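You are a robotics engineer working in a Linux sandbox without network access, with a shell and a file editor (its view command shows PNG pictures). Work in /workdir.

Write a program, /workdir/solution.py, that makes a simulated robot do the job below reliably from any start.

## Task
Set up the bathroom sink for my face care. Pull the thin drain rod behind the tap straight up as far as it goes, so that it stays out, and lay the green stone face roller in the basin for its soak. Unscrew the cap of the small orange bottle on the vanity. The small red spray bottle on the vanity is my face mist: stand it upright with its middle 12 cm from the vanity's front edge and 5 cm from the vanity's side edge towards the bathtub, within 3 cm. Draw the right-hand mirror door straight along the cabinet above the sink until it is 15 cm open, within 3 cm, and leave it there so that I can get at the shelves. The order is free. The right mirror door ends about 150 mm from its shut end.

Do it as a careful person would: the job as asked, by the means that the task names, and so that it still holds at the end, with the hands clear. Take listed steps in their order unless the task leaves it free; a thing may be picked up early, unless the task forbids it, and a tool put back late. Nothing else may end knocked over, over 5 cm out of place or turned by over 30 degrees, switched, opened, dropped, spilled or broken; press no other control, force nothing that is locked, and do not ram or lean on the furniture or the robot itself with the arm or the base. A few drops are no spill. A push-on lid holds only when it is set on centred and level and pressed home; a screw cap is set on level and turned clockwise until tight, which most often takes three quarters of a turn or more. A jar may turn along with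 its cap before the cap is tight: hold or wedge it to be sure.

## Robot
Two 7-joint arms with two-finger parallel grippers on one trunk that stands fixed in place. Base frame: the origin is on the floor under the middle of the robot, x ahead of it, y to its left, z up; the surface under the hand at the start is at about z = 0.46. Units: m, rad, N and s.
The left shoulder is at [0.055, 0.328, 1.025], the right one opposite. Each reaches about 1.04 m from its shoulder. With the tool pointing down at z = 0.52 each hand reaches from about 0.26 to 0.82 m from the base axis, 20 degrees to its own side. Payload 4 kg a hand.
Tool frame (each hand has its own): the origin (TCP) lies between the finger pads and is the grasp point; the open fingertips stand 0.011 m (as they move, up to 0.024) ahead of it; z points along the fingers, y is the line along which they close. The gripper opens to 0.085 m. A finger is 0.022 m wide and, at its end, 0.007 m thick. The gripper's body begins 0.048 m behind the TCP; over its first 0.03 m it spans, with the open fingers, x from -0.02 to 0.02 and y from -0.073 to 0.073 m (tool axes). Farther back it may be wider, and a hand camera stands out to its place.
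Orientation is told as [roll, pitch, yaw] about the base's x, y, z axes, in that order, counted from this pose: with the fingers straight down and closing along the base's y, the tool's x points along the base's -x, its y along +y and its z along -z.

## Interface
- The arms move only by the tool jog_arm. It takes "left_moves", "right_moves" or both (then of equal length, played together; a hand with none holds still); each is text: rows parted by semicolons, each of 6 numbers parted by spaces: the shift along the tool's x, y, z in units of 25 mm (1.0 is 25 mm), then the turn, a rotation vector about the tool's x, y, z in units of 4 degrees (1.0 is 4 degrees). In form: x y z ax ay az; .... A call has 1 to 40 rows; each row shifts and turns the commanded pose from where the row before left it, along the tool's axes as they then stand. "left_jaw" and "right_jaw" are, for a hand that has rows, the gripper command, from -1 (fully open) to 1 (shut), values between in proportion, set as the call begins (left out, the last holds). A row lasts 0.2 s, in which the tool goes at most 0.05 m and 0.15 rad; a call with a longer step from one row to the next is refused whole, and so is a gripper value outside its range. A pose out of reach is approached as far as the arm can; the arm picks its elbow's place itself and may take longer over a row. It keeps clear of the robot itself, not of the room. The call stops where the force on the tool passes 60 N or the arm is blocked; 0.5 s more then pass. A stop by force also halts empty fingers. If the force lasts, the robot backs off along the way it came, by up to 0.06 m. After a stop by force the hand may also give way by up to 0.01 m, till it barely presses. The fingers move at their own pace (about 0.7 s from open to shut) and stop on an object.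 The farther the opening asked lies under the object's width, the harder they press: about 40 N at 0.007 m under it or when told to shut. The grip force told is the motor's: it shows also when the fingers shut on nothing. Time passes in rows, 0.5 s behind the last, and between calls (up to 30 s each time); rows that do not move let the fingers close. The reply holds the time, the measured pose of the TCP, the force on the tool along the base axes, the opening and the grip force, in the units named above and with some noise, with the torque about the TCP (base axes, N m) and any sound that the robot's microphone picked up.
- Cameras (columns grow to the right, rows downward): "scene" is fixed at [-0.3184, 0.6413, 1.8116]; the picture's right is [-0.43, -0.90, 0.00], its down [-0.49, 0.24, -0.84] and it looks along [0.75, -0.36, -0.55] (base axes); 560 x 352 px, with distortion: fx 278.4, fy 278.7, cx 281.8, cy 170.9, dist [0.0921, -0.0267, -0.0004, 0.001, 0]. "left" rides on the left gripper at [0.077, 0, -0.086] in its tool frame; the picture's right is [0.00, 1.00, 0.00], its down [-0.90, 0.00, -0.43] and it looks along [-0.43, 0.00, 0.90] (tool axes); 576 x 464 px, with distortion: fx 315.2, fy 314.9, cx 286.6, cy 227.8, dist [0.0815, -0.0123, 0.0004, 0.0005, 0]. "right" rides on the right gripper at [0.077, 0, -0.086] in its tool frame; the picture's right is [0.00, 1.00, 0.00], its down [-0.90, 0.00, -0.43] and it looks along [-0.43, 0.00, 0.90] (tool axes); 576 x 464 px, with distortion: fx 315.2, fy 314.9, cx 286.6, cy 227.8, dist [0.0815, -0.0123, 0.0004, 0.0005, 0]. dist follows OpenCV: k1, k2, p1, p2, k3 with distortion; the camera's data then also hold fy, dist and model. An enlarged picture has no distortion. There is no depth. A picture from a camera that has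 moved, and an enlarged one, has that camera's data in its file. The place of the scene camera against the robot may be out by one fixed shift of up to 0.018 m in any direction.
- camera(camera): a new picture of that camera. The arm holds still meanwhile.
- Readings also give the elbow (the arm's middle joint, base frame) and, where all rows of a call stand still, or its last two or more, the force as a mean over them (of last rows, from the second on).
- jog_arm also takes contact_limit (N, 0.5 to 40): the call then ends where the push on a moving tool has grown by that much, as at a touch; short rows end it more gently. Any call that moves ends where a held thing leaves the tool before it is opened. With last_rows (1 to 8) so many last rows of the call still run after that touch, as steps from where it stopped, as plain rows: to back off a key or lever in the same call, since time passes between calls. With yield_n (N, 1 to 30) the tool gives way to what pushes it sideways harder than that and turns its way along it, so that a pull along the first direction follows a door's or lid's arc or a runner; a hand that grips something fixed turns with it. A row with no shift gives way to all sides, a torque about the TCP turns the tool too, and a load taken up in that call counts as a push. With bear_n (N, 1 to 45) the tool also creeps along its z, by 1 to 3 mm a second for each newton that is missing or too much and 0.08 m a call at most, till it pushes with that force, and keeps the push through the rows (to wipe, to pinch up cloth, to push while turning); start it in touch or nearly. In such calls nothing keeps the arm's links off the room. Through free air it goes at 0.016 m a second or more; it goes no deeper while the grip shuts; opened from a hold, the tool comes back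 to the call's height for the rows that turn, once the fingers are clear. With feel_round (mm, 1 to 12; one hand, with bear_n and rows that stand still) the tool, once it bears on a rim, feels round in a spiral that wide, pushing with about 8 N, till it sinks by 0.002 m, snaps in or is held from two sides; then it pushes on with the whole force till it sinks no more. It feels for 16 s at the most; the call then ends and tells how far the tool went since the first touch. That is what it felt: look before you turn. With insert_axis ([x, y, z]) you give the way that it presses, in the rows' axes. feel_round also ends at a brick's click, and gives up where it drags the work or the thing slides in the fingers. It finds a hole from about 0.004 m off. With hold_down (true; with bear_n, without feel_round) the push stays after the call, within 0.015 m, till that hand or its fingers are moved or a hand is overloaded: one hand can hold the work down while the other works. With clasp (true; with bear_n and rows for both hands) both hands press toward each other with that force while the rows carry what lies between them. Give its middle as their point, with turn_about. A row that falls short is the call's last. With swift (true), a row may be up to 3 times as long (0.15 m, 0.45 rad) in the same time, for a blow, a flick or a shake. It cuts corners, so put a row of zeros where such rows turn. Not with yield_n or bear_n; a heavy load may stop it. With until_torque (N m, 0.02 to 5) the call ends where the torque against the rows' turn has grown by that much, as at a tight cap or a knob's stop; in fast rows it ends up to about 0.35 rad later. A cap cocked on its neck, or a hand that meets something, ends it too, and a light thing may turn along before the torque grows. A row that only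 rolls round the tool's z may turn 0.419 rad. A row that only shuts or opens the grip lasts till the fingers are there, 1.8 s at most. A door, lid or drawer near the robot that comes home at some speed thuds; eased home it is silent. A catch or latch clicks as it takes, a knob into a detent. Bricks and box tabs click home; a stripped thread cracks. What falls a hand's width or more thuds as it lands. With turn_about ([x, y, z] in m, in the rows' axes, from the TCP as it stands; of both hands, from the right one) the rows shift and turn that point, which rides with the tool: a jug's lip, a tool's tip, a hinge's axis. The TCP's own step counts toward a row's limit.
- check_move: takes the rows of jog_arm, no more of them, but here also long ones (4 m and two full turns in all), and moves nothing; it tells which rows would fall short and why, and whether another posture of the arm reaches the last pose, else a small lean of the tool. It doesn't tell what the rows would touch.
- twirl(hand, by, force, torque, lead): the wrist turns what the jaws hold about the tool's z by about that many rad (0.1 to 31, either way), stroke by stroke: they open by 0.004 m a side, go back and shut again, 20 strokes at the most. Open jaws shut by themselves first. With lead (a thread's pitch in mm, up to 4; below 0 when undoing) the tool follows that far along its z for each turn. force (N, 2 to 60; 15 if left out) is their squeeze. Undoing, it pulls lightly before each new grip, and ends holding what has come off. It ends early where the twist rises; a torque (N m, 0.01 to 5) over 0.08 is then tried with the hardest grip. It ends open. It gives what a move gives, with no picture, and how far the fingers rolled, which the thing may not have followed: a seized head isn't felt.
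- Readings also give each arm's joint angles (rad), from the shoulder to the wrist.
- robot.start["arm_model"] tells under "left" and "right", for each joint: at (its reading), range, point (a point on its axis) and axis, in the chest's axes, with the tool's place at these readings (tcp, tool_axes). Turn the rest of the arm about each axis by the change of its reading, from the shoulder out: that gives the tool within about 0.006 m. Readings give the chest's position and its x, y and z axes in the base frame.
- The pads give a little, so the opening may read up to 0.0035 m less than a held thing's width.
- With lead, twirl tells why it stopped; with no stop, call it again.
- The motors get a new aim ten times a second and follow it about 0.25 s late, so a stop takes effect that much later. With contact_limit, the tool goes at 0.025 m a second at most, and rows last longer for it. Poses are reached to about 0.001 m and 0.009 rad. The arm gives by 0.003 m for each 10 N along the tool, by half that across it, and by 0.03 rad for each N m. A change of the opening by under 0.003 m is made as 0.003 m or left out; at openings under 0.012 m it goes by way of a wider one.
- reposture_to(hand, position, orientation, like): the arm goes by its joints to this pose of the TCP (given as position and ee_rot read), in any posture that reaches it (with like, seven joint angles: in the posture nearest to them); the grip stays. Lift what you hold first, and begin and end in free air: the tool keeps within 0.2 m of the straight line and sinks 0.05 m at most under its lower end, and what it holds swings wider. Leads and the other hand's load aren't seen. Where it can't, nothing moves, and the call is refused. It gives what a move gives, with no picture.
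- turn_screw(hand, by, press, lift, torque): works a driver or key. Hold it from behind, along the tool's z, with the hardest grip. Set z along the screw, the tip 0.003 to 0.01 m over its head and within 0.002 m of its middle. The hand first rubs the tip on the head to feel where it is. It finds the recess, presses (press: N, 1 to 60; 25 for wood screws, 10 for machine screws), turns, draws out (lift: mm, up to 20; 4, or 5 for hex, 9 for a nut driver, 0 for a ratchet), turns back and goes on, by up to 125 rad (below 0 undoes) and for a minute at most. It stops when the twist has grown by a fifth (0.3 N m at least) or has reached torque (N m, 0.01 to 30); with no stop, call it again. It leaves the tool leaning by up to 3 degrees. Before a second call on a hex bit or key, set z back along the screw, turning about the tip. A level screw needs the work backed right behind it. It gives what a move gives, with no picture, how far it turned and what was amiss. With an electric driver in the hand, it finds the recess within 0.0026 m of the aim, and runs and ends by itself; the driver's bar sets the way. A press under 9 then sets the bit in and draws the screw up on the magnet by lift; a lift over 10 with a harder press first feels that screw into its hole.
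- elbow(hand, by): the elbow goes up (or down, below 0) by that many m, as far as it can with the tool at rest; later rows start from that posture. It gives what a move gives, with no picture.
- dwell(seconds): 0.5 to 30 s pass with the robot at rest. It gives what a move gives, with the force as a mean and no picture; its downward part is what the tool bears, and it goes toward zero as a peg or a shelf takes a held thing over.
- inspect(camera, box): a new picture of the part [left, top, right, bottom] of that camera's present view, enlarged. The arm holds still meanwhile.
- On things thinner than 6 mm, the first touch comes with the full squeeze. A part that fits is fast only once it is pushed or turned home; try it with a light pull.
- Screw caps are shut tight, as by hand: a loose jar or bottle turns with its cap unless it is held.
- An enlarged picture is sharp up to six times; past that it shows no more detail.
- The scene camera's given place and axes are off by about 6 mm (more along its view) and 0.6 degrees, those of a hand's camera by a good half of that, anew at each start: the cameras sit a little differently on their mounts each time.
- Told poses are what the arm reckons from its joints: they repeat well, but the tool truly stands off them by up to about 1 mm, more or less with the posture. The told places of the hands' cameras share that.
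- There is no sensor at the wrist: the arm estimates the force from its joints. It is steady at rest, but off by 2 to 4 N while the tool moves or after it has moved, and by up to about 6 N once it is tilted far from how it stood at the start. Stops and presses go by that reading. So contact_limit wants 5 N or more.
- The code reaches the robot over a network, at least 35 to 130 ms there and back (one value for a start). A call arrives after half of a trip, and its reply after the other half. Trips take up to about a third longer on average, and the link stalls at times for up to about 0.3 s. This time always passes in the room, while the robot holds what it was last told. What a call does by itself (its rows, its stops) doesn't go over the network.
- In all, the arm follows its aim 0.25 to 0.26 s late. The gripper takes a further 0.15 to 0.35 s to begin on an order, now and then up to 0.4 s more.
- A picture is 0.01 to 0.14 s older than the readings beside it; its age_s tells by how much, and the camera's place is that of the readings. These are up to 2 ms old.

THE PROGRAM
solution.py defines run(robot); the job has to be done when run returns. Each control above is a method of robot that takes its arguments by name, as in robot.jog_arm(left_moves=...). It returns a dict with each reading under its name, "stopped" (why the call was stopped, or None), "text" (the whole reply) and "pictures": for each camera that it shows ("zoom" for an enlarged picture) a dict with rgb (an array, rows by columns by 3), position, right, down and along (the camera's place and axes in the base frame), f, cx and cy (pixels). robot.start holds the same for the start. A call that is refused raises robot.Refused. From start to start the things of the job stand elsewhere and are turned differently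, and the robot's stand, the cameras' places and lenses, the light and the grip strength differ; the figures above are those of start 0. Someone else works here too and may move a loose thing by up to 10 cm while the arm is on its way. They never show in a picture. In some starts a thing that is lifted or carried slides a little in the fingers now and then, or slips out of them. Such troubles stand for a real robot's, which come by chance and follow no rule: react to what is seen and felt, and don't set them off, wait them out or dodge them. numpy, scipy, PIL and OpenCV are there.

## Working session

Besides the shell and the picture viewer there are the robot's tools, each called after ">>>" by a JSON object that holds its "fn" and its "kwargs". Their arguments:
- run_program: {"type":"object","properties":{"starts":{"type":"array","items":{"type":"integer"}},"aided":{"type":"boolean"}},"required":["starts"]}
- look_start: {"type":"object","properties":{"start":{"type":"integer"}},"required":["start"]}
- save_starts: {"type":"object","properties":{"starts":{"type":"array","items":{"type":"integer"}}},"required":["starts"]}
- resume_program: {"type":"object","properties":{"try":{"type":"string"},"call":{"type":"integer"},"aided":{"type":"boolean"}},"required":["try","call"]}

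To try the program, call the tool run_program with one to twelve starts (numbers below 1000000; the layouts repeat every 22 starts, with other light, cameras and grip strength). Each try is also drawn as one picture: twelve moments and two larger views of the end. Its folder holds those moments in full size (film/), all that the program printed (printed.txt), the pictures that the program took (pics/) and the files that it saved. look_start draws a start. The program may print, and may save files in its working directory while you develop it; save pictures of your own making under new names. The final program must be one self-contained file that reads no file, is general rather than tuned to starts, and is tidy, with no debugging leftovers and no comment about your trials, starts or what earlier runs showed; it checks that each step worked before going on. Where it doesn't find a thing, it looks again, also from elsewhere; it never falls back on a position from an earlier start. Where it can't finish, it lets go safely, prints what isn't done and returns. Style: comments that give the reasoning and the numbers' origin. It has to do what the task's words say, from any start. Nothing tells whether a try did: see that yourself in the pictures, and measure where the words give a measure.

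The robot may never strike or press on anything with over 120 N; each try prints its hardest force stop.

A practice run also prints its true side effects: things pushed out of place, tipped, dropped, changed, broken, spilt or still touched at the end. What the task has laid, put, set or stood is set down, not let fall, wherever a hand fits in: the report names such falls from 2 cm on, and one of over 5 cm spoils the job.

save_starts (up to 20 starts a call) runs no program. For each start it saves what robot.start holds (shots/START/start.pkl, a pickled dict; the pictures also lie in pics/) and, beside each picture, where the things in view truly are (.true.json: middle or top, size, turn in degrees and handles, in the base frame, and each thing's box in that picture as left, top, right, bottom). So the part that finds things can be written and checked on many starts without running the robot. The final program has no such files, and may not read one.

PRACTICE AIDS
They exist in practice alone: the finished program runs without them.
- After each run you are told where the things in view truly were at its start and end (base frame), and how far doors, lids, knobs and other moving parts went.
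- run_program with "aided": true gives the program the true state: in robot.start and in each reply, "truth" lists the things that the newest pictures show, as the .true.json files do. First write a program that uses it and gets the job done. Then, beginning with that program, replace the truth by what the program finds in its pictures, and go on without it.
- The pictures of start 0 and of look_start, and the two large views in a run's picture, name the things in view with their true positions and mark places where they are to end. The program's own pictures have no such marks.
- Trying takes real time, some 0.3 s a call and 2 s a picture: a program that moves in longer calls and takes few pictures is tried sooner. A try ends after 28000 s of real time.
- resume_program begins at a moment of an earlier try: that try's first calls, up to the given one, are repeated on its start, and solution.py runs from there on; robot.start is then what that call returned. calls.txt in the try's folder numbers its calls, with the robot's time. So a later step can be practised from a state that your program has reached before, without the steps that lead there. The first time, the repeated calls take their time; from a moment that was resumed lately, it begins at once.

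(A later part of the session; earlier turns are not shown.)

```bash
cd /workdir && cat src/d_plan.py src/e_move.py
```

```text
# -------------------------------------------------------------- planning ----

FULL_OPENING = 0.085
CAMERA_IN_TOOL = np.array([0.077, 0.0, -0.086])
CAMERA_DIP = 25.5       # degrees by which a hand camera looks towards its fingers
FREE_MARGIN = 0.025     # clearance on the way from one piece of work to the next
JOINT_MARGIN = 0.12     # kept from the joints' ends, where the arm leaves its line
ELBOW_LEAN = 0.9        # reposture_to finds a posture only with the elbow so near its highest
LINK_SLACK = 0.02       # added to the links' radii: the arm picks its elbow's place
# Spheres on the upper arm and on the forearm: share of the link's length, radius.
UPPER_ARM = np.array([(0.0, 0.065), (0.25, 0.055), (0.5, 0.05), (0.75, 0.055), (1.0, 0.07)])
FOREARM = np.array([(0.25, 0.055), (0.5, 0.045), (0.75, 0.045), (1.0, 0.055)])
LINKS = len(UPPER_ARM) + len(FOREARM)
PADS = slice(LINKS, LINKS + 12)     # the hand's first spheres are its finger pads
SAFE_HEIGHT = TOP + 0.13            # above the small things, wherever they stand


def tip_lead(width):
    """How far the fingertips stand ahead of the TCP: they swing on 0.057 m links."""
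    return np.sqrt(0.0571 ** 2 - (width / 2 - 0.0049) ** 2) - 0.032


def hand_spheres(width):
    """Spheres (x, y, z, radius; tool frame) that fill out a hand, from its side views."""
    tip, face = tip_lead(width), width / 2
    knuckle = np.array([0.0, 0.052 + 0.06 * width, -0.068 - 0.15 * width, 0.015])
    heel = np.array([0.0, face + 0.018, tip - 0.049, 0.015])
    finger = [(x, face + 0.0035, tip - 0.004, 0.004) for x in (-0.007, 0.007)]
    finger += [(x, face + 0.007, tip - back, 0.0075) for x in (-0.004, 0.004)
               for back in (0.013, 0.028)]
    finger += [(x, 0.7 * face + 0.011, tip - 0.062, 0.009) for x in (-0.012, 0.012)]
    finger += [heel, (heel + knuckle) / 2, knuckle,
               (0.0, 0.018, -0.071, 0.023),         # palm
               (-0.044, 0.008, -0.095, 0.012),      # connector box
               (0.06, 0.03, -0.153, 0.018)]         # the wrist's sensor bar
    middle = [(0.0, 0.0, -0.069, 0.022), (0.06, 0.0, -0.153, 0.018),
              (0.083, 0.0, -0.1, 0.018), (0.055, 0.0, -0.113, 0.01)]        # camera, its stalk
    middle += [(0.0, 0.0, -back, 0.04) for back in (0.125, 0.155, 0.185, 0.22, 0.255)]
    pairs = np.array(finger)[:, None] * [(1, 1, 1, 1), (1, -1, 1, 1)]
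    return np.vstack([pairs.reshape(-1, 4), middle])


class Arm:
    """Kinematics of one arm for many postures at once, in the frame of `root`."""

    def __init__(self, model, root):
        self.root = root
        self.rest = np.array(model["at"])
        self.low, self.high = np.array(model["range"]).T
        self.points = np.array(model["point"])
        self.axes = np.array(model["axis"])
        self.axes /= np.linalg.norm(self.axes, axis=1, keepdims=True)
        self.crosses = np.cross(np.eye(3), self.axes[:, None])
        tool_axes = Rotation.from_matrix(np.transpose(model["tool_axes"])).as_matrix()
        self.tool = pose(model["tcp"], tool_axes)

    @property
    def shoulder(self):
        return moved(self.root, self.points[1])

    def forward(self, joints):
        """The tool's poses, and a point on each joint's axis with that axis."""
        angles = (np.atleast_2d(joints) - self.rest)[..., None, None]
        turns = (np.eye(3) + np.sin(angles) * self.crosses
                 + (1 - np.cos(angles)) * (self.crosses @ self.crosses))
        turn, shift = self.root[None, :3, :3], self.root[None, :3, 3]
        points, axes = np.empty((2, len(angles), 7, 3))
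        for k in range(7):
            points[:, k], axes[:, k] = turn @ self.points[k] + shift, turn @ self.axes[k]
            turn = turn @ turns[:, k]
            shift = points[:, k] - turn @ self.points[k]
        motion = np.tile(np.eye(4), (len(angles), 1, 1))
        motion[:, :3, :3], motion[:, :3, 3] = turn, shift
        return motion @ self.tool, points, axes

    def follow(self, joints, targets, rounds, damping=1e-4):
        """Go to the targets by least joint motion, which is how the real arm moves.

        Returns the postures and whether each has arrived.
        """
        for remaining in range(rounds, -1, -1):
            tools, points, axes = self.forward(joints)
            shift, turn = gap_between(tools, targets)
            miss = np.concatenate([shift, 0.3 * turn], axis=1)      # 0.3 m: wrist to TCP
            if not remaining:
                return joints, np.linalg.norm(miss, axis=1) < 0.002
            rates = np.concatenate([np.cross(axes, tools[:, None, :3, 3] - points), 0.3 * axes], 2)
            gram = np.swapaxes(rates, 1, 2) @ rates + damping * np.eye(6)
            step = (rates @ np.linalg.solve(gram, miss[..., None]))[..., 0]
            joints = joints + step / np.maximum(1, np.abs(step).max(axis=1, keepdims=True) / 0.6)

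    def solve(self, targets, rng, tries):
        """Postures for the targets from random beginnings, and each one's target."""
        wrists = targets[:, :3, 3] - 0.31 * targets[:, :3, 2]
        span = np.linalg.norm(wrists - self.shoulder, axis=1)
        # The links are 0.42 and 0.314 m long and the elbow bends by 2.53 at most.
        index = np.repeat(np.flatnonzero((span > 0.25) & (span < 0.735)), tries)
        joints = rng.uniform(self.low, self.high, (len(index), 7))
        if not len(index):
            return joints, index
        joints[:, 3] = 1.5
        joints, _ = self.follow(joints, targets[index], 12, damping=3e-3)
        joints, arrived = self.follow(joints, targets[index], 4)
        joints = (joints + np.pi) % (2 * np.pi) - np.pi
        good = (arrived & (self.joint_room(joints) > JOINT_MARGIN)
                & (self.elbow_lean(joints) < ELBOW_LEAN))
        return joints[good], index[good]

    def elbow_lean(self, joints):
        """The elbow's angle from the top of its circle round the line from shoulder to wrist."""
        points = self.forward(joints)[1]
        line = points[:, 5] - points[:, 1]
        actual, highest = np.cross(line, points[:, 3] - points[:, 1]), np.cross(line, UP)
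        return np.arctan2(np.linalg.norm(np.cross(actual, highest), axis=1),
                          (actual * highest).sum(axis=1))

    def joint_room(self, joints):
        """How far the postures are from a joint's end or from the stretched arm."""
        room = np.minimum(joints - self.low, self.high - joints).min(axis=-1)
        return np.minimum(room, joints[..., 3] - 0.3)

    def spheres(self, joints, width):
        """Middles and radii of the spheres that fill out arm and hand."""
        tools, points, _ = self.forward(joints)
        shoulder, elbow, wrist = (points[:, k, None] for k in (1, 3, 5))
        hand = hand_spheres(width)
        middles = np.concatenate([
            shoulder + UPPER_ARM[:, :1] * (elbow - shoulder),
            elbow + FOREARM[:, :1] * (wrist - elbow),
            hand[:, :3] @ np.swapaxes(tools[:, :3, :3], 1, 2) + tools[:, None, :3, 3]], axis=1)
        return middles, np.concatenate([UPPER_ARM[:, 1], FOREARM[:, 1], hand[:, 3]])


def sphere_gaps(middles, others, other_radii):
    """Each middle's distance from the nearest of the other spheres."""
    squares = ((middles ** 2).sum(-1)[..., None] + (others ** 2).sum(-1)[..., None, :]
               - 2 * middles @ np.swapaxes(others, -1, -2))
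    return (np.sqrt(np.maximum(squares, 0)) - other_radii).min(axis=-1)


# A way to do a piece of work: the postures at the script's first and last pose.
Choice = namedtuple("Choice", "cost hand first last script legs")


def cheapest_first(choices):
    return sorted(choices, key=lambda choice: choice.cost)


class Planner:
    """Picks postures and ways that keep an arm clear of the room and of the robot."""

    def __init__(self, start):
        self.chest = pose(start["chest position"], np.transpose(start["chest axes"]))
        self.arms = {hand: Arm(start["arm_model"][hand], self.chest) for hand in HANDS}
        self.frame = np.eye(4)
        self.things = {}        # name of a loose thing -> its cylinders
        self.stands = {}        # hand -> its arm's joints and its opening
        self.rng = np.random.default_rng(0)

    def set_frame(self, frame):
        self.frame = frame
        for arm in self.arms.values():
            arm.root = np.linalg.inv(frame) @ self.chest

    def room_distance(self, points, ignore=()):
        """Distance of points from all in the room but the names in ignore."""
        boxes = [box for name, box in ROOM_BOXES.items() if name not in ignore]
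        cylinders = list(ROOM_CYLINDERS.values())
        cylinders += [part for name, parts in self.things.items() if name not in ignore
                      for part in parts]
        points = np.asarray(points, np.float32)
        distance = np.minimum(box_distances(points, np.float32(boxes)).min(axis=-1),
                              cylinder_distances(points, np.float32(cylinders)).min(axis=-1))
        return distance if "vanity" in ignore else np.minimum(distance, vanity_distance(points))

    def clearance(self, hand, joints, width, touch=(), ignore=()):
        """The least gap between the arm and anything else, for each posture.

        The finger pads may come near what touch names; what ignore names is left out.
        """
        arm, upper, wrist = self.arms[hand], slice(len(UPPER_ARM)), slice(LINKS - 1, None)
        middles, radii = arm.spheres(joints, width)
        gaps = self.room_distance(middles, ignore)
        if touch:
            gaps[:, PADS] = self.room_distance(middles[:, PADS], ignore + touch)
        other = other_hand(hand)
        gaps = np.minimum.reduce([
            gaps, box_distances(moved(self.frame, middles), BODY_BOXES).min(axis=-1),
            sphere_gaps(middles, *self.arms[other].spheres(*self.stands[other]))])
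        # The hand can fold back on its own upper arm and on the post under the shoulder.
        post = np.array([(*arm.shoulder[:2], 0.06, 0.0, arm.shoulder[2])])
        gaps[:, wrist] = np.minimum.reduce([
            gaps[:, wrist], cylinder_distances(middles[:, wrist], post)[..., 0],
            sphere_gaps(middles[:, wrist], middles[:, upper], radii[upper])])
        gaps[:, :LINKS] -= LINK_SLACK
        return (gaps - radii)[:, 1:].min(axis=1)        # the shoulder can't move

    def play(self, hand, firsts, scripts, costs, legs, least):
        """Play scripts (rows of poses) from postures; returns those that stay clear as choices.

        legs gives clearance()'s opening, touch and ignore from each pose to the next.
        Tight gaps and joints near their ends add to the costs.
        """
        arm, joints, kept = self.arms[hand], firsts, np.arange(len(firsts))
        clear, room = np.full((2, len(firsts)), np.inf)
        for k, leg in enumerate(legs):
            if not len(kept):
                break
            for between in straight_way(scripts[:, k], scripts[:, k + 1], 0.015, 0.15):
                after, arrived = arm.follow(joints, between[kept], 2)
                clear = np.minimum(clear, self.clearance(hand, after, *leg))
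                room = np.minimum(room, arm.joint_room(after))
                # A leap of a joint in one step means that the way passes a singularity.
                good = (arrived & (clear > least) & (room > JOINT_MARGIN)
                        & (np.abs(after - joints).max(axis=1) < 0.3))
                joints, kept, clear, room = after[good], kept[good], clear[good], room[good]
                if not len(kept):
                    break
        tight = 2 * ramp(clear, least + 0.012, least) + 2 * ramp(room, 0.4, JOINT_MARGIN)
        return [Choice(costs[k] + extra, hand, firsts[k], last, scripts[k], legs)
                for k, extra, last in zip(kept, tight, joints)]

    def rank(self, hand, options, legs, least=0.002):
        """Rank options, each a script of poses and a cost, for one hand.

        Returns the choices that stay clear, the cheapest first.  Joint travel and a
        leaning elbow add to the cost.
        """
        if not options:
            return []
        arm, (now, _) = self.arms[hand], self.stands[hand]
        scripts = np.array([script for script, _ in options])
        joints, index = arm.solve(scripts[:, 0], self.rng,
                                  int(np.clip(6000 // len(options), 24, 200)))
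        # Of postures that are nearly alike, one is enough.
        _, unique = np.unique(np.column_stack([index, np.round(joints / 0.7)]), axis=0,
                              return_index=True)
        joints, index = joints[unique], index[unique]
        travel = np.abs(joints - now)
        costs = (np.array([cost for _, cost in options])[index] + ramp(arm.elbow_lean(joints), 0.5, 1.3)
                 + 0.1 * travel.max(axis=1, initial=0) + 0.03 * travel.sum(axis=1))
        order, ranked = np.argsort(costs), []
        for batch in (order[k:k + 400] for k in range(0, len(order), 400)):
            # The costs only rise from batch to batch, so a cheap choice can't be beaten.
            if ranked and ranked[0].cost < costs[batch[0]]:
                break
            batch = batch[self.clearance(hand, joints[batch], legs[0][0]) > 0.01]
            ranked = cheapest_first(ranked + self.play(
                hand, joints[batch], scripts[index[batch]], costs[batch], legs, least))
        return ranked

    def rank_from_here(self, hand, options, legs, least=0.002):
        """Like rank, for scripts that go on from the arm's present posture."""
        if not options:
            return []
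        now, _ = self.stands[hand]
        here = self.arms[hand].forward(now)[0][0]
        return cheapest_first(self.play(
            hand, np.tile(now, (len(options), 1)), np.array([[here, *script] for script, _ in options]),
            np.array([cost for _, cost in options]), legs, least))

    def find_way(self, hand, goal, width):
        """Postures that lead clear of everything to the goal (RRT-connect), or None."""
        arm, (start, _) = self.arms[hand], self.stands[hand]
        ends = np.array([start, goal])

        def margins(joints):
            """The clearance, the TCP's distance from the loose things' layer, the elbow's room."""
            layer = np.array([(FRONT, BACK, RACK_SIDE, TUB_SIDE, 0.0, SAFE_HEIGHT)])
            return np.column_stack([self.clearance(hand, joints, width),
                                    box_distances(arm.forward(joints)[0][:, :3, 3], layer),
                                    ELBOW_LEAN + 0.1 - arm.elbow_lean(joints)])

        at_ends = margins(ends) - [0.003, 0.01, 0.1]

        def clear_part(a, b):
            """The last posture that can be reached going straight from a to b."""
            way = np.linspace(a, b, 2 + int(np.abs(b - a).sum() / 0.06))
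            # Near its ends the way may be as tight as they are.
            away = np.linalg.norm(way[:, None] - ends, axis=2)[..., None]
            needed = at_ends + away * [0.04, 0.08, 0.2]
            blocked = (margins(way) < np.minimum(needed.min(axis=1), FREE_MARGIN)).any(axis=1)
            return way[max(blocked.argmax() - 2, 0)] if blocked.any() else b

        def grow(tree, target):
            """Add the way from the tree's nearest posture towards the target."""
            near = min(tree, key=lambda way: np.abs(way[-1] - target).sum())
            tree.append(near + [clear_part(near[-1], target)])
            return tree[-1]

        trees, way = ([[start]], [[goal]]), None
        if clear_part(start, goal) is goal:
            return [goal]
        for attempt in range(1200):
            side = attempt % 2
            target = start + self.rng.random() * (goal - start)
            target = target + self.rng.normal(0, 0.4 + attempt / 400, 7)
            here = grow(trees[side], np.clip(target, arm.low + 0.2, arm.high - 0.2))
            there = grow(trees[1 - side], here[-1])
            if there[-1] is here[-1]:
                way = (here + there[-2::-1])[::-1 if side else 1]
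                break
        if way is None:
            return None
        for _ in range(40):     # cut corners between points picked along the way
            i, j = sorted(self.rng.choice(len(way) - 1, 2, replace=len(way) < 3))
            a, b = (way[k] + self.rng.random() * (way[k + 1] - way[k]) for k in (i, j))
            if i < j and clear_part(a, b) is b:
                way = way[:i + 1] + [a, b] + way[j + 1:]
        short = [0]
        while short[-1] < len(way) - 1:
            i = short[-1]
            short.append(next(j for j in range(len(way) - 1, i, -1)
                              if j == i + 1 or clear_part(way[i], way[j]) is way[j]))
        return [way[k] for k in short[1:]]


def other_hand(hand):
    return HANDS[1 - HANDS.index(hand)]


# ---------------------------------------------------------------- moving ----

ZERO_TURN = np.diag([-1.0, 1.0, -1.0])      # the tool's axes where ee_rot reads zero
ROW_SHIFT, ROW_TURN = 0.025, np.radians(4)  # the units of jog_arm's rows


def told_angles(tool):
    """Roll, pitch and yaw as ee_rot reads them; sound at a pitch of 90 degrees, too."""
    turn = tool[:3, :3] @ ZERO_TURN
    yaw = np.arctan2(turn[1, 0], turn[0, 0])
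    rest = about_z(-yaw) @ turn
    return np.array([np.arctan2(-rest[1, 2], rest[1, 1]), np.arctan2(-rest[2, 0], rest[0, 0]), yaw])


class Trouble(Exception):
    """A step didn't work out; the message tells what was seen or felt."""


class Hands:
    """Moves the arms to poses in the vanity's frame and keeps the last readings."""

    def __init__(self, robot):
        self.robot = robot
        self.planner = Planner(robot.start)
        self.mounts = {hand: np.zeros(6) for hand in HANDS}
        self.aims = {}      # commanded poses, base frame: the rows count from these
        self.note(robot.start)
        for hand in HANDS:
            self.resync(hand)

    def note(self, reply):
        self.reading = reply
        for hand in HANDS:
            self.planner.stands[hand] = (np.array(reply[f"{hand}_joint angles"]), self.width(hand))
        return reply["stopped"]

    def width(self, hand):
        return self.reading[f"{hand}_grip_width"]

    def force(self, hand):
        return np.array(self.reading[f"{hand}_force"]) @ self.planner.frame[:3, :3]

    def in_base(self, hand):
        turn = Rotation.from_euler("xyz", self.reading[f"{hand}_ee_rot"]).as_matrix()
        return pose(self.reading[f"{hand}_position"], turn @ ZERO_TURN)

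    def tool(self, hand):
        """The tool's measured pose."""
        return np.linalg.inv(self.planner.frame) @ self.in_base(hand)

    def aim(self, hand):
        """The tool's commanded pose."""
        return np.linalg.inv(self.planner.frame) @ self.aims[hand]

    def resync(self, hand):
        self.aims[hand] = self.in_base(hand)

    def look(self, hand):
        """A new picture of a hand's camera."""
        reply = self.robot.camera(camera=hand)
        if DEBUG: self.last_truth = reply.get("truth") or []
        view = View(reply["pictures"][hand])
        view.frame, view.mount = self.planner.frame, self.mounts[hand]
        return view

    def jog(self, hand, targets, speed=0.1, **options):
        """Go straight from pose to pose; returns why the arm stopped early, or None."""
        rows, last = [], self.aims[hand]
        for target in targets:
            # A row lasts 0.2 s and may turn by 0.15.
            for step in straight_way(last, self.planner.frame @ target, speed * 0.2, 0.12):
                shift, turn = gap_between(last, step)
                row = np.r_[shift @ last[:3, :3] / ROW_SHIFT, turn @ last[:3, :3] / ROW_TURN]
                rows.append(" ".join(f"{value:.4f}" for value in row))
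                last = step
        for k in range(0, len(rows), 40):
            stopped = self.note(self.robot.jog_arm(
                **{f"{hand}_moves": "; ".join(rows[k:k + 40])}, **options))
            if stopped:
                self.resync(hand)
                return stopped
        self.aims[hand] = last
        return None

    def line(self, hand, *targets, speed=0.1, **options):
        """Like jog, for ways on which nothing should stop the hand."""
        stopped = self.jog(hand, targets, speed, **options)
        miss = np.linalg.norm(self.tool(hand)[:3, 3] - targets[-1][:3, 3])
        if stopped or miss > 0.008:
            self.resync(hand)
            raise Trouble(f"the {hand} hand ended {miss * 1000:.0f} mm off its aim ({stopped})")

    def grip(self, hand, width):
        """Ask for an opening, wait for the fingers and return the opening they reach."""
        jaw = float(np.clip(1 - 2 * width / FULL_OPENING, -1, 1))
        for rows in (1, 2):
            self.note(self.robot.jog_arm(**{f"{hand}_moves": "; ".join(rows * ["0 0 0 0 0 0"]),
                                            f"{hand}_jaw": jaw}))
        return self.width(hand)

    def take(self, hand, thickness, what):
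        """Shut the fingers on something; the pads give, so the opening may read 0.0035 less."""
        width = self.grip(hand, 0.0)
        if DEBUG: print('take', what, hand, width, self.force(hand), self.tool(hand)[:3, 2], self.tool(hand)[:3, 0])
        if abs(width - thickness) > 0.004:
            raise Trouble(f"the fingers shut to {width * 1000:.0f} mm, which isn't the {what}")

    def ease(self, hand):
        """Take the arm's spring off what the hand presses or pulls on."""
        self.jog(hand, [self.tool(hand)], speed=0.05)

    def raise_elbow(self, hand):
        """Bring an elbow that leans far to the top of its circle, where reposture_to can work from."""
        if self.planner.arms[hand].elbow_lean(self.planner.stands[hand][0]) > 0.6:
            self.note(self.robot.elbow(hand=hand, by=0.15))
            self.resync(hand)
            if DEBUG: print('elbow', hand, self.planner.stands[hand][0], self.planner.arms[hand].elbow_lean(self.planner.stands[hand][0]))

    def reposture(self, hand, goal):
        """Go straight in joint space; returns whether the arm kept to that way."""
        start = self.planner.stands[hand][0]
        way = np.linspace(start, goal, 61)
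        tools = self.planner.frame @ self.planner.arms[hand].forward(way)[0]
        places, done, longest = tools[:, :3, 3], 0, 1.3
        while done < 60:
            # In pieces, since reposture_to keeps the tool near the straight line.
            end = next(end for end in range(60, done, -1)
                       if np.abs(way[end] - way[done]).max() < longest and np.abs(
                           np.linspace(places[done], places[end], end + 1 - done)
                           - places[done:end + 1]).max() < 0.035)
            try:
                stopped = self.note(self.robot.reposture_to(
                    hand=hand, position=places[end].tolist(),
                    orientation=told_angles(tools[end]).tolist(), like=way[end].tolist()))
            except self.robot.Refused:
                if DEBUG: print('   REFUSED', hand, way[done], way[end])
                longest = np.abs(way[end] - way[done]).max() / 2
                if longest < 0.15:
                    return False
                continue
            if stopped:
                self.resync(hand)
                raise Trouble(f"the {hand} arm was stopped on its way ({stopped})")
            if DEBUG and np.abs(self.planner.stands[hand][0] - way[end]).max() > 0.2: print('   REPOSTURE', hand, 'from', way[done], 'like', way[end], 'got', self.planner.stands[hand][0])
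            self.aims[hand], done = tools[end], end
            if np.abs(self.planner.stands[hand][0] - way[end]).max() > 0.3:
                return False
        return True

    def travel(self, choices, width):
        """Go to the first pose of the best choice that can be reached, and return that choice."""
        planner = self.planner
        for choice in islice(cycle(cheapest_first(choices)[:4]), 8):
            hand = choice.hand
            way = planner.find_way(hand, choice.first, max(width, self.width(hand)))
            # The arm ends only near the posture asked for, so the script is tried once more.
            if (way is not None and all(self.reposture(hand, posture) for posture in way)
                    and planner.rank_from_here(hand, [(choice.script[1:], 0.0)], choice.legs, 0.0)):
                if abs(width - self.width(hand)) > 0.003:
                    self.grip(hand, width)
                return choice
            if DEBUG: print('   TRAVEL again', way is None)
        raise Trouble("no clear way leads there" if choices else "no clear posture reaches it")

    def settle(self, hand, target, speed=0.05):
        """Go to a pose, and once more if the joints' play has left the tool beside it."""
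        self.line(hand, target, speed=speed)
        miss = target[:3, 3] - self.tool(hand)[:3, 3]
        if np.linalg.norm(miss) > 0.001:
            self.line(hand, shifted(target, 0.7 * miss))

    def lower(self, hand, target):
        """Go down slowly until something bears the hand; returns whether it did.

        The stop takes effect 0.25 s late, which at 0.01 m/s adds some 8 N.
        """
        return self.jog(hand, [target], speed=0.01, contact_limit=5) is not None
```

```bash
cd /workdir && sed -n 1,330p src/f_job.py
```

```text
# --------------------------------------------------------------- the job ----

MIST_GOAL = np.array([FRONT + 0.12, TUB_SIDE - 0.05, TOP])
DOOR_GOAL = 0.15
GOAL_SLACK = 0.015          # half of what the task allows for the mist and the door
ROLLER_BED = np.array([-0.02, 0.0, BASIN_FLOOR])        # the flat beside the drain
BOTTLE_COLOURS = {"mist": "red", "gel": "orange"}
# Openings with 0.007 to 0.014 to spare on each side; the mist stands 0.018 from the soap.
KNOB_OPENING, HANDLE_OPENING, ROLLER_OPENING = 0.026, 0.04, 0.04
BOTTLE_OPENING, CAP_OPENING = 0.054, 0.04
CARRY_HEIGHT = 0.007        # from so low a bottle that slips out stays standing
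ALL_HEADINGS = range(-180, 180, 15)


def heading_of(direction):
    return np.degrees(np.arctan2(direction[1], direction[0]))


def degrees_between(a, b):
    """The shorter turn from heading a to heading b."""
    return (b - a + 180) % 360 - 180


def spot_of(place):
    return place[:3, 3]


def bottle_grasp(foot, heading, dip, camera_up=True):
    """A grasp on a bottle's straight part, just above its middle of mass.

    The steeper the hand, the more it holds with its fingertips, so that the
    palm stays off the bottle's head.
    """
    axes, steep = aimed(heading, dip, camera_up), np.sin(np.radians(dip))
    return backed(pose(foot + (0.038 + 0.008 * steep) * UP, axes), 0.008 + 0.005 * steep)


def way_to(grasp, distance=0.06):
    """The two poses from which a hand looks on its way in, and the grasp itself."""
    before = backed(grasp, distance)
    return [shifted(before, max(SAFE_HEIGHT + 0.01 - before[2, 3], 0.02) * UP), before, grasp]


def off_the_flat(points):
    """0 where a small thing stands safely, 1 at the basin's rim or at an edge of the top."""
    return ramp(basin_radius(points), 1.2, 1.0) + ramp(edge_room(points), 0.03, 0.01)


class Job:
    """The five steps.  Each may be called again after a Trouble and goes on from what it sees."""

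    def __init__(self, robot):
        self.robot = robot
        self.hands = Hands(robot)
        self.planner = self.hands.planner
        for hand in HANDS:
            self.hands.raise_elbow(hand)
        self.homes = {hand: joints for hand, (joints, _) in self.planner.stands.items()}
        self.near = None        # the hand whose shoulder is nearer to the basin
        self.calibration = dict.fromkeys(HANDS, 0.0)    # how well each camera's mount was fitted
        self.places = {}        # loose thing -> a pose on the surface under its middle
        self.loaded = set()     # the hands that hold a loose thing
        self.rod = 0.0          # how far it is out
        self.door = 0.0         # how far it is open
        self.gel_home = None    # where the bottle has to go back to, once it was moved
        self.heads = {"mist": SPRAY_HEAD, "gel": CAP}      # what tops the bottles at present

    # --- looking ---

    def view_from_above(self, spot, distance, headings=ALL_HEADINGS):
        """Let the near hand's camera look down on a spot of the top, as straight as it can."""
        options = []
        for heading, slant in product(headings, (0, 15, 30)):
            along, axes = aimed(heading, 90 - slant)[:, 2], aimed(heading, 90 - slant - CAMERA_DIP)
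            camera = np.r_[spot[:2], TOP] - distance * along
            options.append((2 * [pose(camera - axes @ CAMERA_IN_TOOL, axes)], slant / 20))
        choices = self.planner.rank(self.near, options, [(FULL_OPENING,)], least=FREE_MARGIN)
        self.hands.travel(choices, FULL_OPENING)
        return self.hands.look(self.near)

    def other_headings(self):
        """Headings from which the near hand's fingers hide other things than they do now."""
        now = heading_of(self.hands.tool(self.near)[:3, 2])
        return [heading for heading in ALL_HEADINGS if abs(degrees_between(now, heading)) > 50]

    def locate_vanity(self):
        """Find the vanity roughly in the first pictures, then exactly from above."""
        hands = self.hands
        place, match = find_vanity([View(p) for p in self.robot.start["pictures"].values()])
        if match < 0.35:
            raise Trouble("the vanity doesn't show in the pictures")
        self.planner.set_frame(level_pose(*place))
        hand = self.near = min(HANDS, key=lambda h: np.hypot(*self.planner.arms[h].shoulder[:2]))
        shots, headings = [], ALL_HEADINGS
        # From the last, lowest place both fingers show before the bright top.
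        for spot, distance in (((-0.08, -0.13), 0.46), ((-0.05, 0.13), 0.46), ((-0.04, 0.0), 0.36)):
            shots.append((self.view_from_above(spot, distance, headings),
                          hands.in_base(hand), hands.width(hand)))
            headings = self.other_headings()
        mount, _ = fit_mount(*shots[-1])
        place, mount, share = fit_vanity(shots, place, mount)
        if DEBUG: print('vanity', place, 'mount', mount, 'share', share, 'match', match)
        if share < 0.4:
            raise Trouble("the vanity's edges don't show where they should")
        self.planner.set_frame(level_pose(*place))
        hands.mounts[hand], self.calibration[hand] = mount, 1.0
        for view, _, _ in shots:
            view.frame, view.mount = self.planner.frame, mount
        for name in ("mist", "gel", "roller"):
            self.find(name, [view for view, _, _ in shots])

    def find(self, name, views, anywhere=False):
        """Look for a loose thing in pictures; notes and returns its place, or returns None."""
        around = None if anywhere or name not in self.places else spot_of(self.places[name])
        place = (find_roller(views, TOP, around) if name == "roller"
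                 else find_bottle(views, BOTTLE_COLOURS[name], self.heads[name], around))
        if place is not None:
            self.put(name, place)
        if DEBUG: report(self, name, place)
        return place

    def put(self, name, place):
        """Note a loose thing's place, also as something for the arms to keep clear of."""
        self.places[name] = place
        x, y, foot = spot_of(place)
        if name == "roller":
            parts = [(*moved(place, [along, 0, 0])[:2], 0.018, foot, foot + 0.018)
                     for along in np.linspace(-0.055, 0.055, 5)]
        elif name == "cap":
            parts = [(x, y, CAP_RADIUS, foot, foot + CAP_HEIGHT)]
        else:
            parts = [(x, y, max(radius for radius, _ in part), foot, foot + part[-1][1])
                     for part in (BOTTLE_BODY, self.heads[name])]
        self.planner.things[name] = parts

    def search(self, name):
        """Look for a loose thing from several places, first from near where it was last seen."""
        spots = [(-0.08, -0.15), (-0.05, 0.15), (-0.15, 0.0), (0.03, -0.2), (0.03, 0.2)]
        if name in self.places:
            spots.insert(0, 0.7 * spot_of(self.places[name]))
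        self.stow(other_hand(self.near))
        headings = ALL_HEADINGS
        for spot in spots:
            place = self.find(name, [self.view_from_above(spot, 0.4, headings)], anywhere=True)
            if place is not None:
                return place
            headings = self.other_headings()
        raise Trouble(f"the {name} doesn't show standing or lying on the vanity as it should")

    def close_look(self, hand):
        """A picture by a hand near its work.  The far hand's camera is calibrated on these."""
        view = self.hands.look(hand)
        if self.calibration[hand] < 0.8:
            mount, share = fit_mount(view, self.hands.in_base(hand), self.hands.width(hand))
            if DEBUG: print('mount', hand, mount, share)
            if share > max(self.calibration[hand], 0.55) and (np.abs(mount) < 3 * MOUNT_SPREAD).all():
                view.mount = self.hands.mounts[hand] = mount
                self.calibration[hand] = share
        return view

    def find_bar(self, hand, near, size, sign, reach, what):
        """The y of the rod or the handle before the hand; if need be, look again from aside."""
        hands, here = self.hands, self.hands.aim(hand)
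        for aside in (0.0, 0.02, -0.02):
            if aside:
                hands.line(hand, shifted(backed(here, 0.02), aside * SIDEWAYS))
            seen = find_upright_bar(self.close_look(hand), near, size, sign, reach)
            if aside:
                hands.line(hand, here)
            if seen is not None:
                return seen
        raise Trouble(f"the {what} doesn't show")

    # --- going to and from the work ---

    def stow(self, hand):
        """Take an arm out of the way: the near one high over the top, the other as it began."""
        if hand == self.near:
            self.view_from_above((-0.06, 0.0), 0.48)
        elif np.abs(self.planner.stands[hand][0] - self.homes[hand]).max() > 0.3:
            self.hands.travel([Choice(0.0, hand, self.homes[hand], None, [], [])], FULL_OPENING)

    def reach_for(self, name, plan, opening):
        """Bring an open hand round a loose thing, following it if someone moves it.

        plan(place) gives choices whose scripts begin with way_to()'s poses and the lifted
        grasp.  Returns the hand and the script, those four poses set on the thing as seen.
        """
        hands = self.hands
        for _ in range(4):
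            planned = self.places[name] if name in self.places else self.search(name)
            choice = hands.travel(plan(planned), opening)
            hand, script, way_out = choice.hand, choice.script.copy(), []
            for k in (0, 1):
                view = self.close_look(hand)
                seen = {other: self.find(other, [view]) for other in list(self.places)
                        if other != "cap"}[name]
                if seen is None:
                    break
                script[:4] = seen @ np.linalg.inv(planned) @ choice.script[:4]
                shift, turn = gap_between(planned, seen)
                if (np.linalg.norm(shift) > 0.01 or np.linalg.norm(turn) > 0.15 or not
                        self.planner.rank_from_here(hand, [(script[k + 1:], 0.0)], choice.legs[k:], 0.0)):
                    break
                way_out = [hands.aim(hand)]
                hands.settle(hand, script[k + 1])
            else:
                return hand, script
            if way_out:
                hands.line(hand, *way_out)
            if seen is None:
                self.search(name)
        raise Trouble(f"the {name} isn't found twice in the same place")

    def carry(self, hand, way, beneath, opening):
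        """Carry what a hand holds along a way, set it down by touch and let go of it.

        The hand goes down until it feels the touch, at most to the pose beneath.
        """
        hands, width = self.hands, self.hands.width(hand)
        self.loaded.add(hand)
        hands.line(hand, *way, speed=0.08)
        touched = hands.lower(hand, beneath)
        if DEBUG: print('set down', touched, hands.tool(hand)[:3, 3] - beneath[:3, 3], hands.force(hand), hands.width(hand))
        if hands.width(hand) < width - 0.005:
            raise Trouble("it has slipped out of the fingers")
        if not touched:
            raise Trouble("nothing bears it where it should be set down")
        hands.grip(hand, opening)
        self.loaded.discard(hand)

    def let_go(self):
        """After a trouble: set down what is carried, open the hands and draw them back."""
        hands = self.hands
        for hand in sorted(HANDS, key=lambda hand: -hands.tool(hand)[2, 3]):
            hands.ease(hand)
            if hand in self.loaded and hands.width(hand) > 0.005:
                hands.lower(hand, shifted(hands.aim(hand), -0.14 * UP))
            self.loaded.discard(hand)
            if hands.reading[f"{hand}_grip_force"] > 5:
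                hands.grip(hand, hands.width(hand) + 0.02 if hands.width(hand) > 0.005 else 0.05)
            joints, width = self.planner.stands[hand]
            tool = hands.aim(hand)
            if (self.planner.clearance(hand, joints, width) > FREE_MARGIN
                    and tool[2, 3] > SAFE_HEIGHT):
                continue
            options = [(way_to(tool, back)[1::-1], abs(back - 0.06)) for back in (0.06, 0.03, 0.002)]
            leg = (width, ("vanity", "cabinet", "handle", *self.places))
            for choice in self.planner.rank_from_here(hand, options, 2 * [leg], -0.01)[:1]:
                hands.jog(hand, choice.script[1:], speed=0.05)

    # --- the drain rod ---

    def pull_to_end(self, hand):
        """Take the knob, lift it till it no longer follows, let go; returns how far it rose."""
        hands = self.hands
        hands.take(hand, KNOB_WIDTH, "knob")
        hands.ease(hand)
        start, rest = hands.tool(hand)[2, 3], hands.force(hand)[2]
        # A step of 0.003 adds some 4 N, so the end is felt long before the knob slips out.
        for _ in range(20):
            height = hands.tool(hand)[2, 3]
            stopped = hands.jog(hand, [shifted(hands.aim(hand), 0.003 * UP)], speed=0.015)
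            rise, pull = hands.tool(hand)[2, 3] - start, rest - hands.force(hand)[2]
            at_end = (pull > 10 and start + rise - height < 0.0007
                      and self.rod + rise > ROD_TRAVEL - 0.006)
            if DEBUG: print(f'  ({rise:.4f} {pull:.1f})', end='')
            if at_end or stopped or rise > ROD_TRAVEL + 0.005:
                break
        self.rod = min(self.rod + rise, ROD_TRAVEL)
        hands.ease(hand)
        hands.grip(hand, KNOB_OPENING)
        if not at_end:
            raise Trouble("the rod's end wasn't felt")
        return rise

    def pull_rod(self):
        hands, options = self.hands, []
        # The camera stays on the room's side, where it sees the rod before the splash back.
        # The pads are long enough to take the knob however far out it is.
        for heading, dip in product(range(-40, 41, 10), (55, 62, 70, 78)):
            grasp = backed(pose(KNOB, aimed(heading, dip, camera_up=False)), 0.014)
            above = backed(grasp, 0.05)
            options.append(([above, grasp, shifted(grasp, ROD_TRAVEL * UP), shifted(above, 0.07 * UP)],
                            abs(heading) / 100 + abs(dip - 70) / 40))
        choice = hands.travel(self.planner.rank(self.near, options, 3 * [(KNOB_OPENING,)]), KNOB_OPENING)
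        hand, (above, grasp, _, clear) = choice.hand, choice.script
        # The shiny knob takes on the colours around it, but the rod shows as a dark line.
        y = self.find_bar(hand, KNOB - 0.018 * UP, (ROD_WIDTH, 0.012), -1, 0.012, "drain rod")
        hands.settle(hand, shifted(grasp, (y - KNOB[1]) * SIDEWAYS))
        self.pull_to_end(hand)
        sunk = self.pull_to_end(hand)       # a rod that has stayed out can't be lifted again
        hands.line(hand, shifted(above, ROD_TRAVEL * UP), clear)
        if sunk > 0.003:
            raise Trouble("the rod sinks back")

    # --- the mirror door ---

    def see_door(self, hand):
        """Note how far the door is open, from the middle part of its pale handle."""
        near = HANDLE + [-HANDLE_DEPTH / 2, self.door, 0.0]
        self.door = self.find_bar(hand, near, (HANDLE_WIDTH, 0.036), 1, 0.02, "door's handle") - HANDLE[1]

    def open_door(self):
        hands, options, expected = self.hands, [], self.door
        for dip, camera_up in product((-20, -12, -4, 4, 12), (True, False)):
            axes = aimed(0, dip, camera_up)
            # The pads' foremost corner stays 0.003 off the glass.
            lead = tip_lead(HANDLE_WIDTH) * axes[:, 2] + [0.011 * abs(axes[0, 0]), 0.0, 0.0]
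            shut = pose(np.r_[MIRROR - 0.003, HANDLE[1:]] - lead, axes)
            grasp, end = shifted(shut, expected * SIDEWAYS), shifted(shut, DOOR_GOAL * SIDEWAYS)
            options.append(([backed(grasp, 0.06), grasp, end, backed(end, 0.06)], abs(dip) / 40))
        legs = 3 * [(HANDLE_OPENING, ("cabinet", "handle"))]
        choice = hands.travel(self.planner.rank(self.near, options, legs), HANDLE_OPENING)
        hand, (before, grasp, _, _) = choice.hand, choice.script
        self.see_door(hand)
        hands.settle(hand, shifted(grasp, (self.door - expected) * SIDEWAYS))
        hands.take(hand, HANDLE_WIDTH, "door's handle")
        # The arm lags by about 1 mm for each newton that the door takes; the readings show that.
        for _ in range(6):
            self.door = hands.tool(hand)[1, 3] - HANDLE[1]
            if DEBUG: print('  door', self.door, hands.force(hand), hands.width(hand))
            if abs(DOOR_GOAL - self.door) < 0.003 or hands.jog(
                    hand, [shifted(hands.aim(hand), (DOOR_GOAL - self.door) * SIDEWAYS)], speed=0.04):
                break
        hands.ease(hand)
        self.door = hands.tool(hand)[1, 3] - HANDLE[1]
        hands.grip(hand, HANDLE_OPENING)
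```

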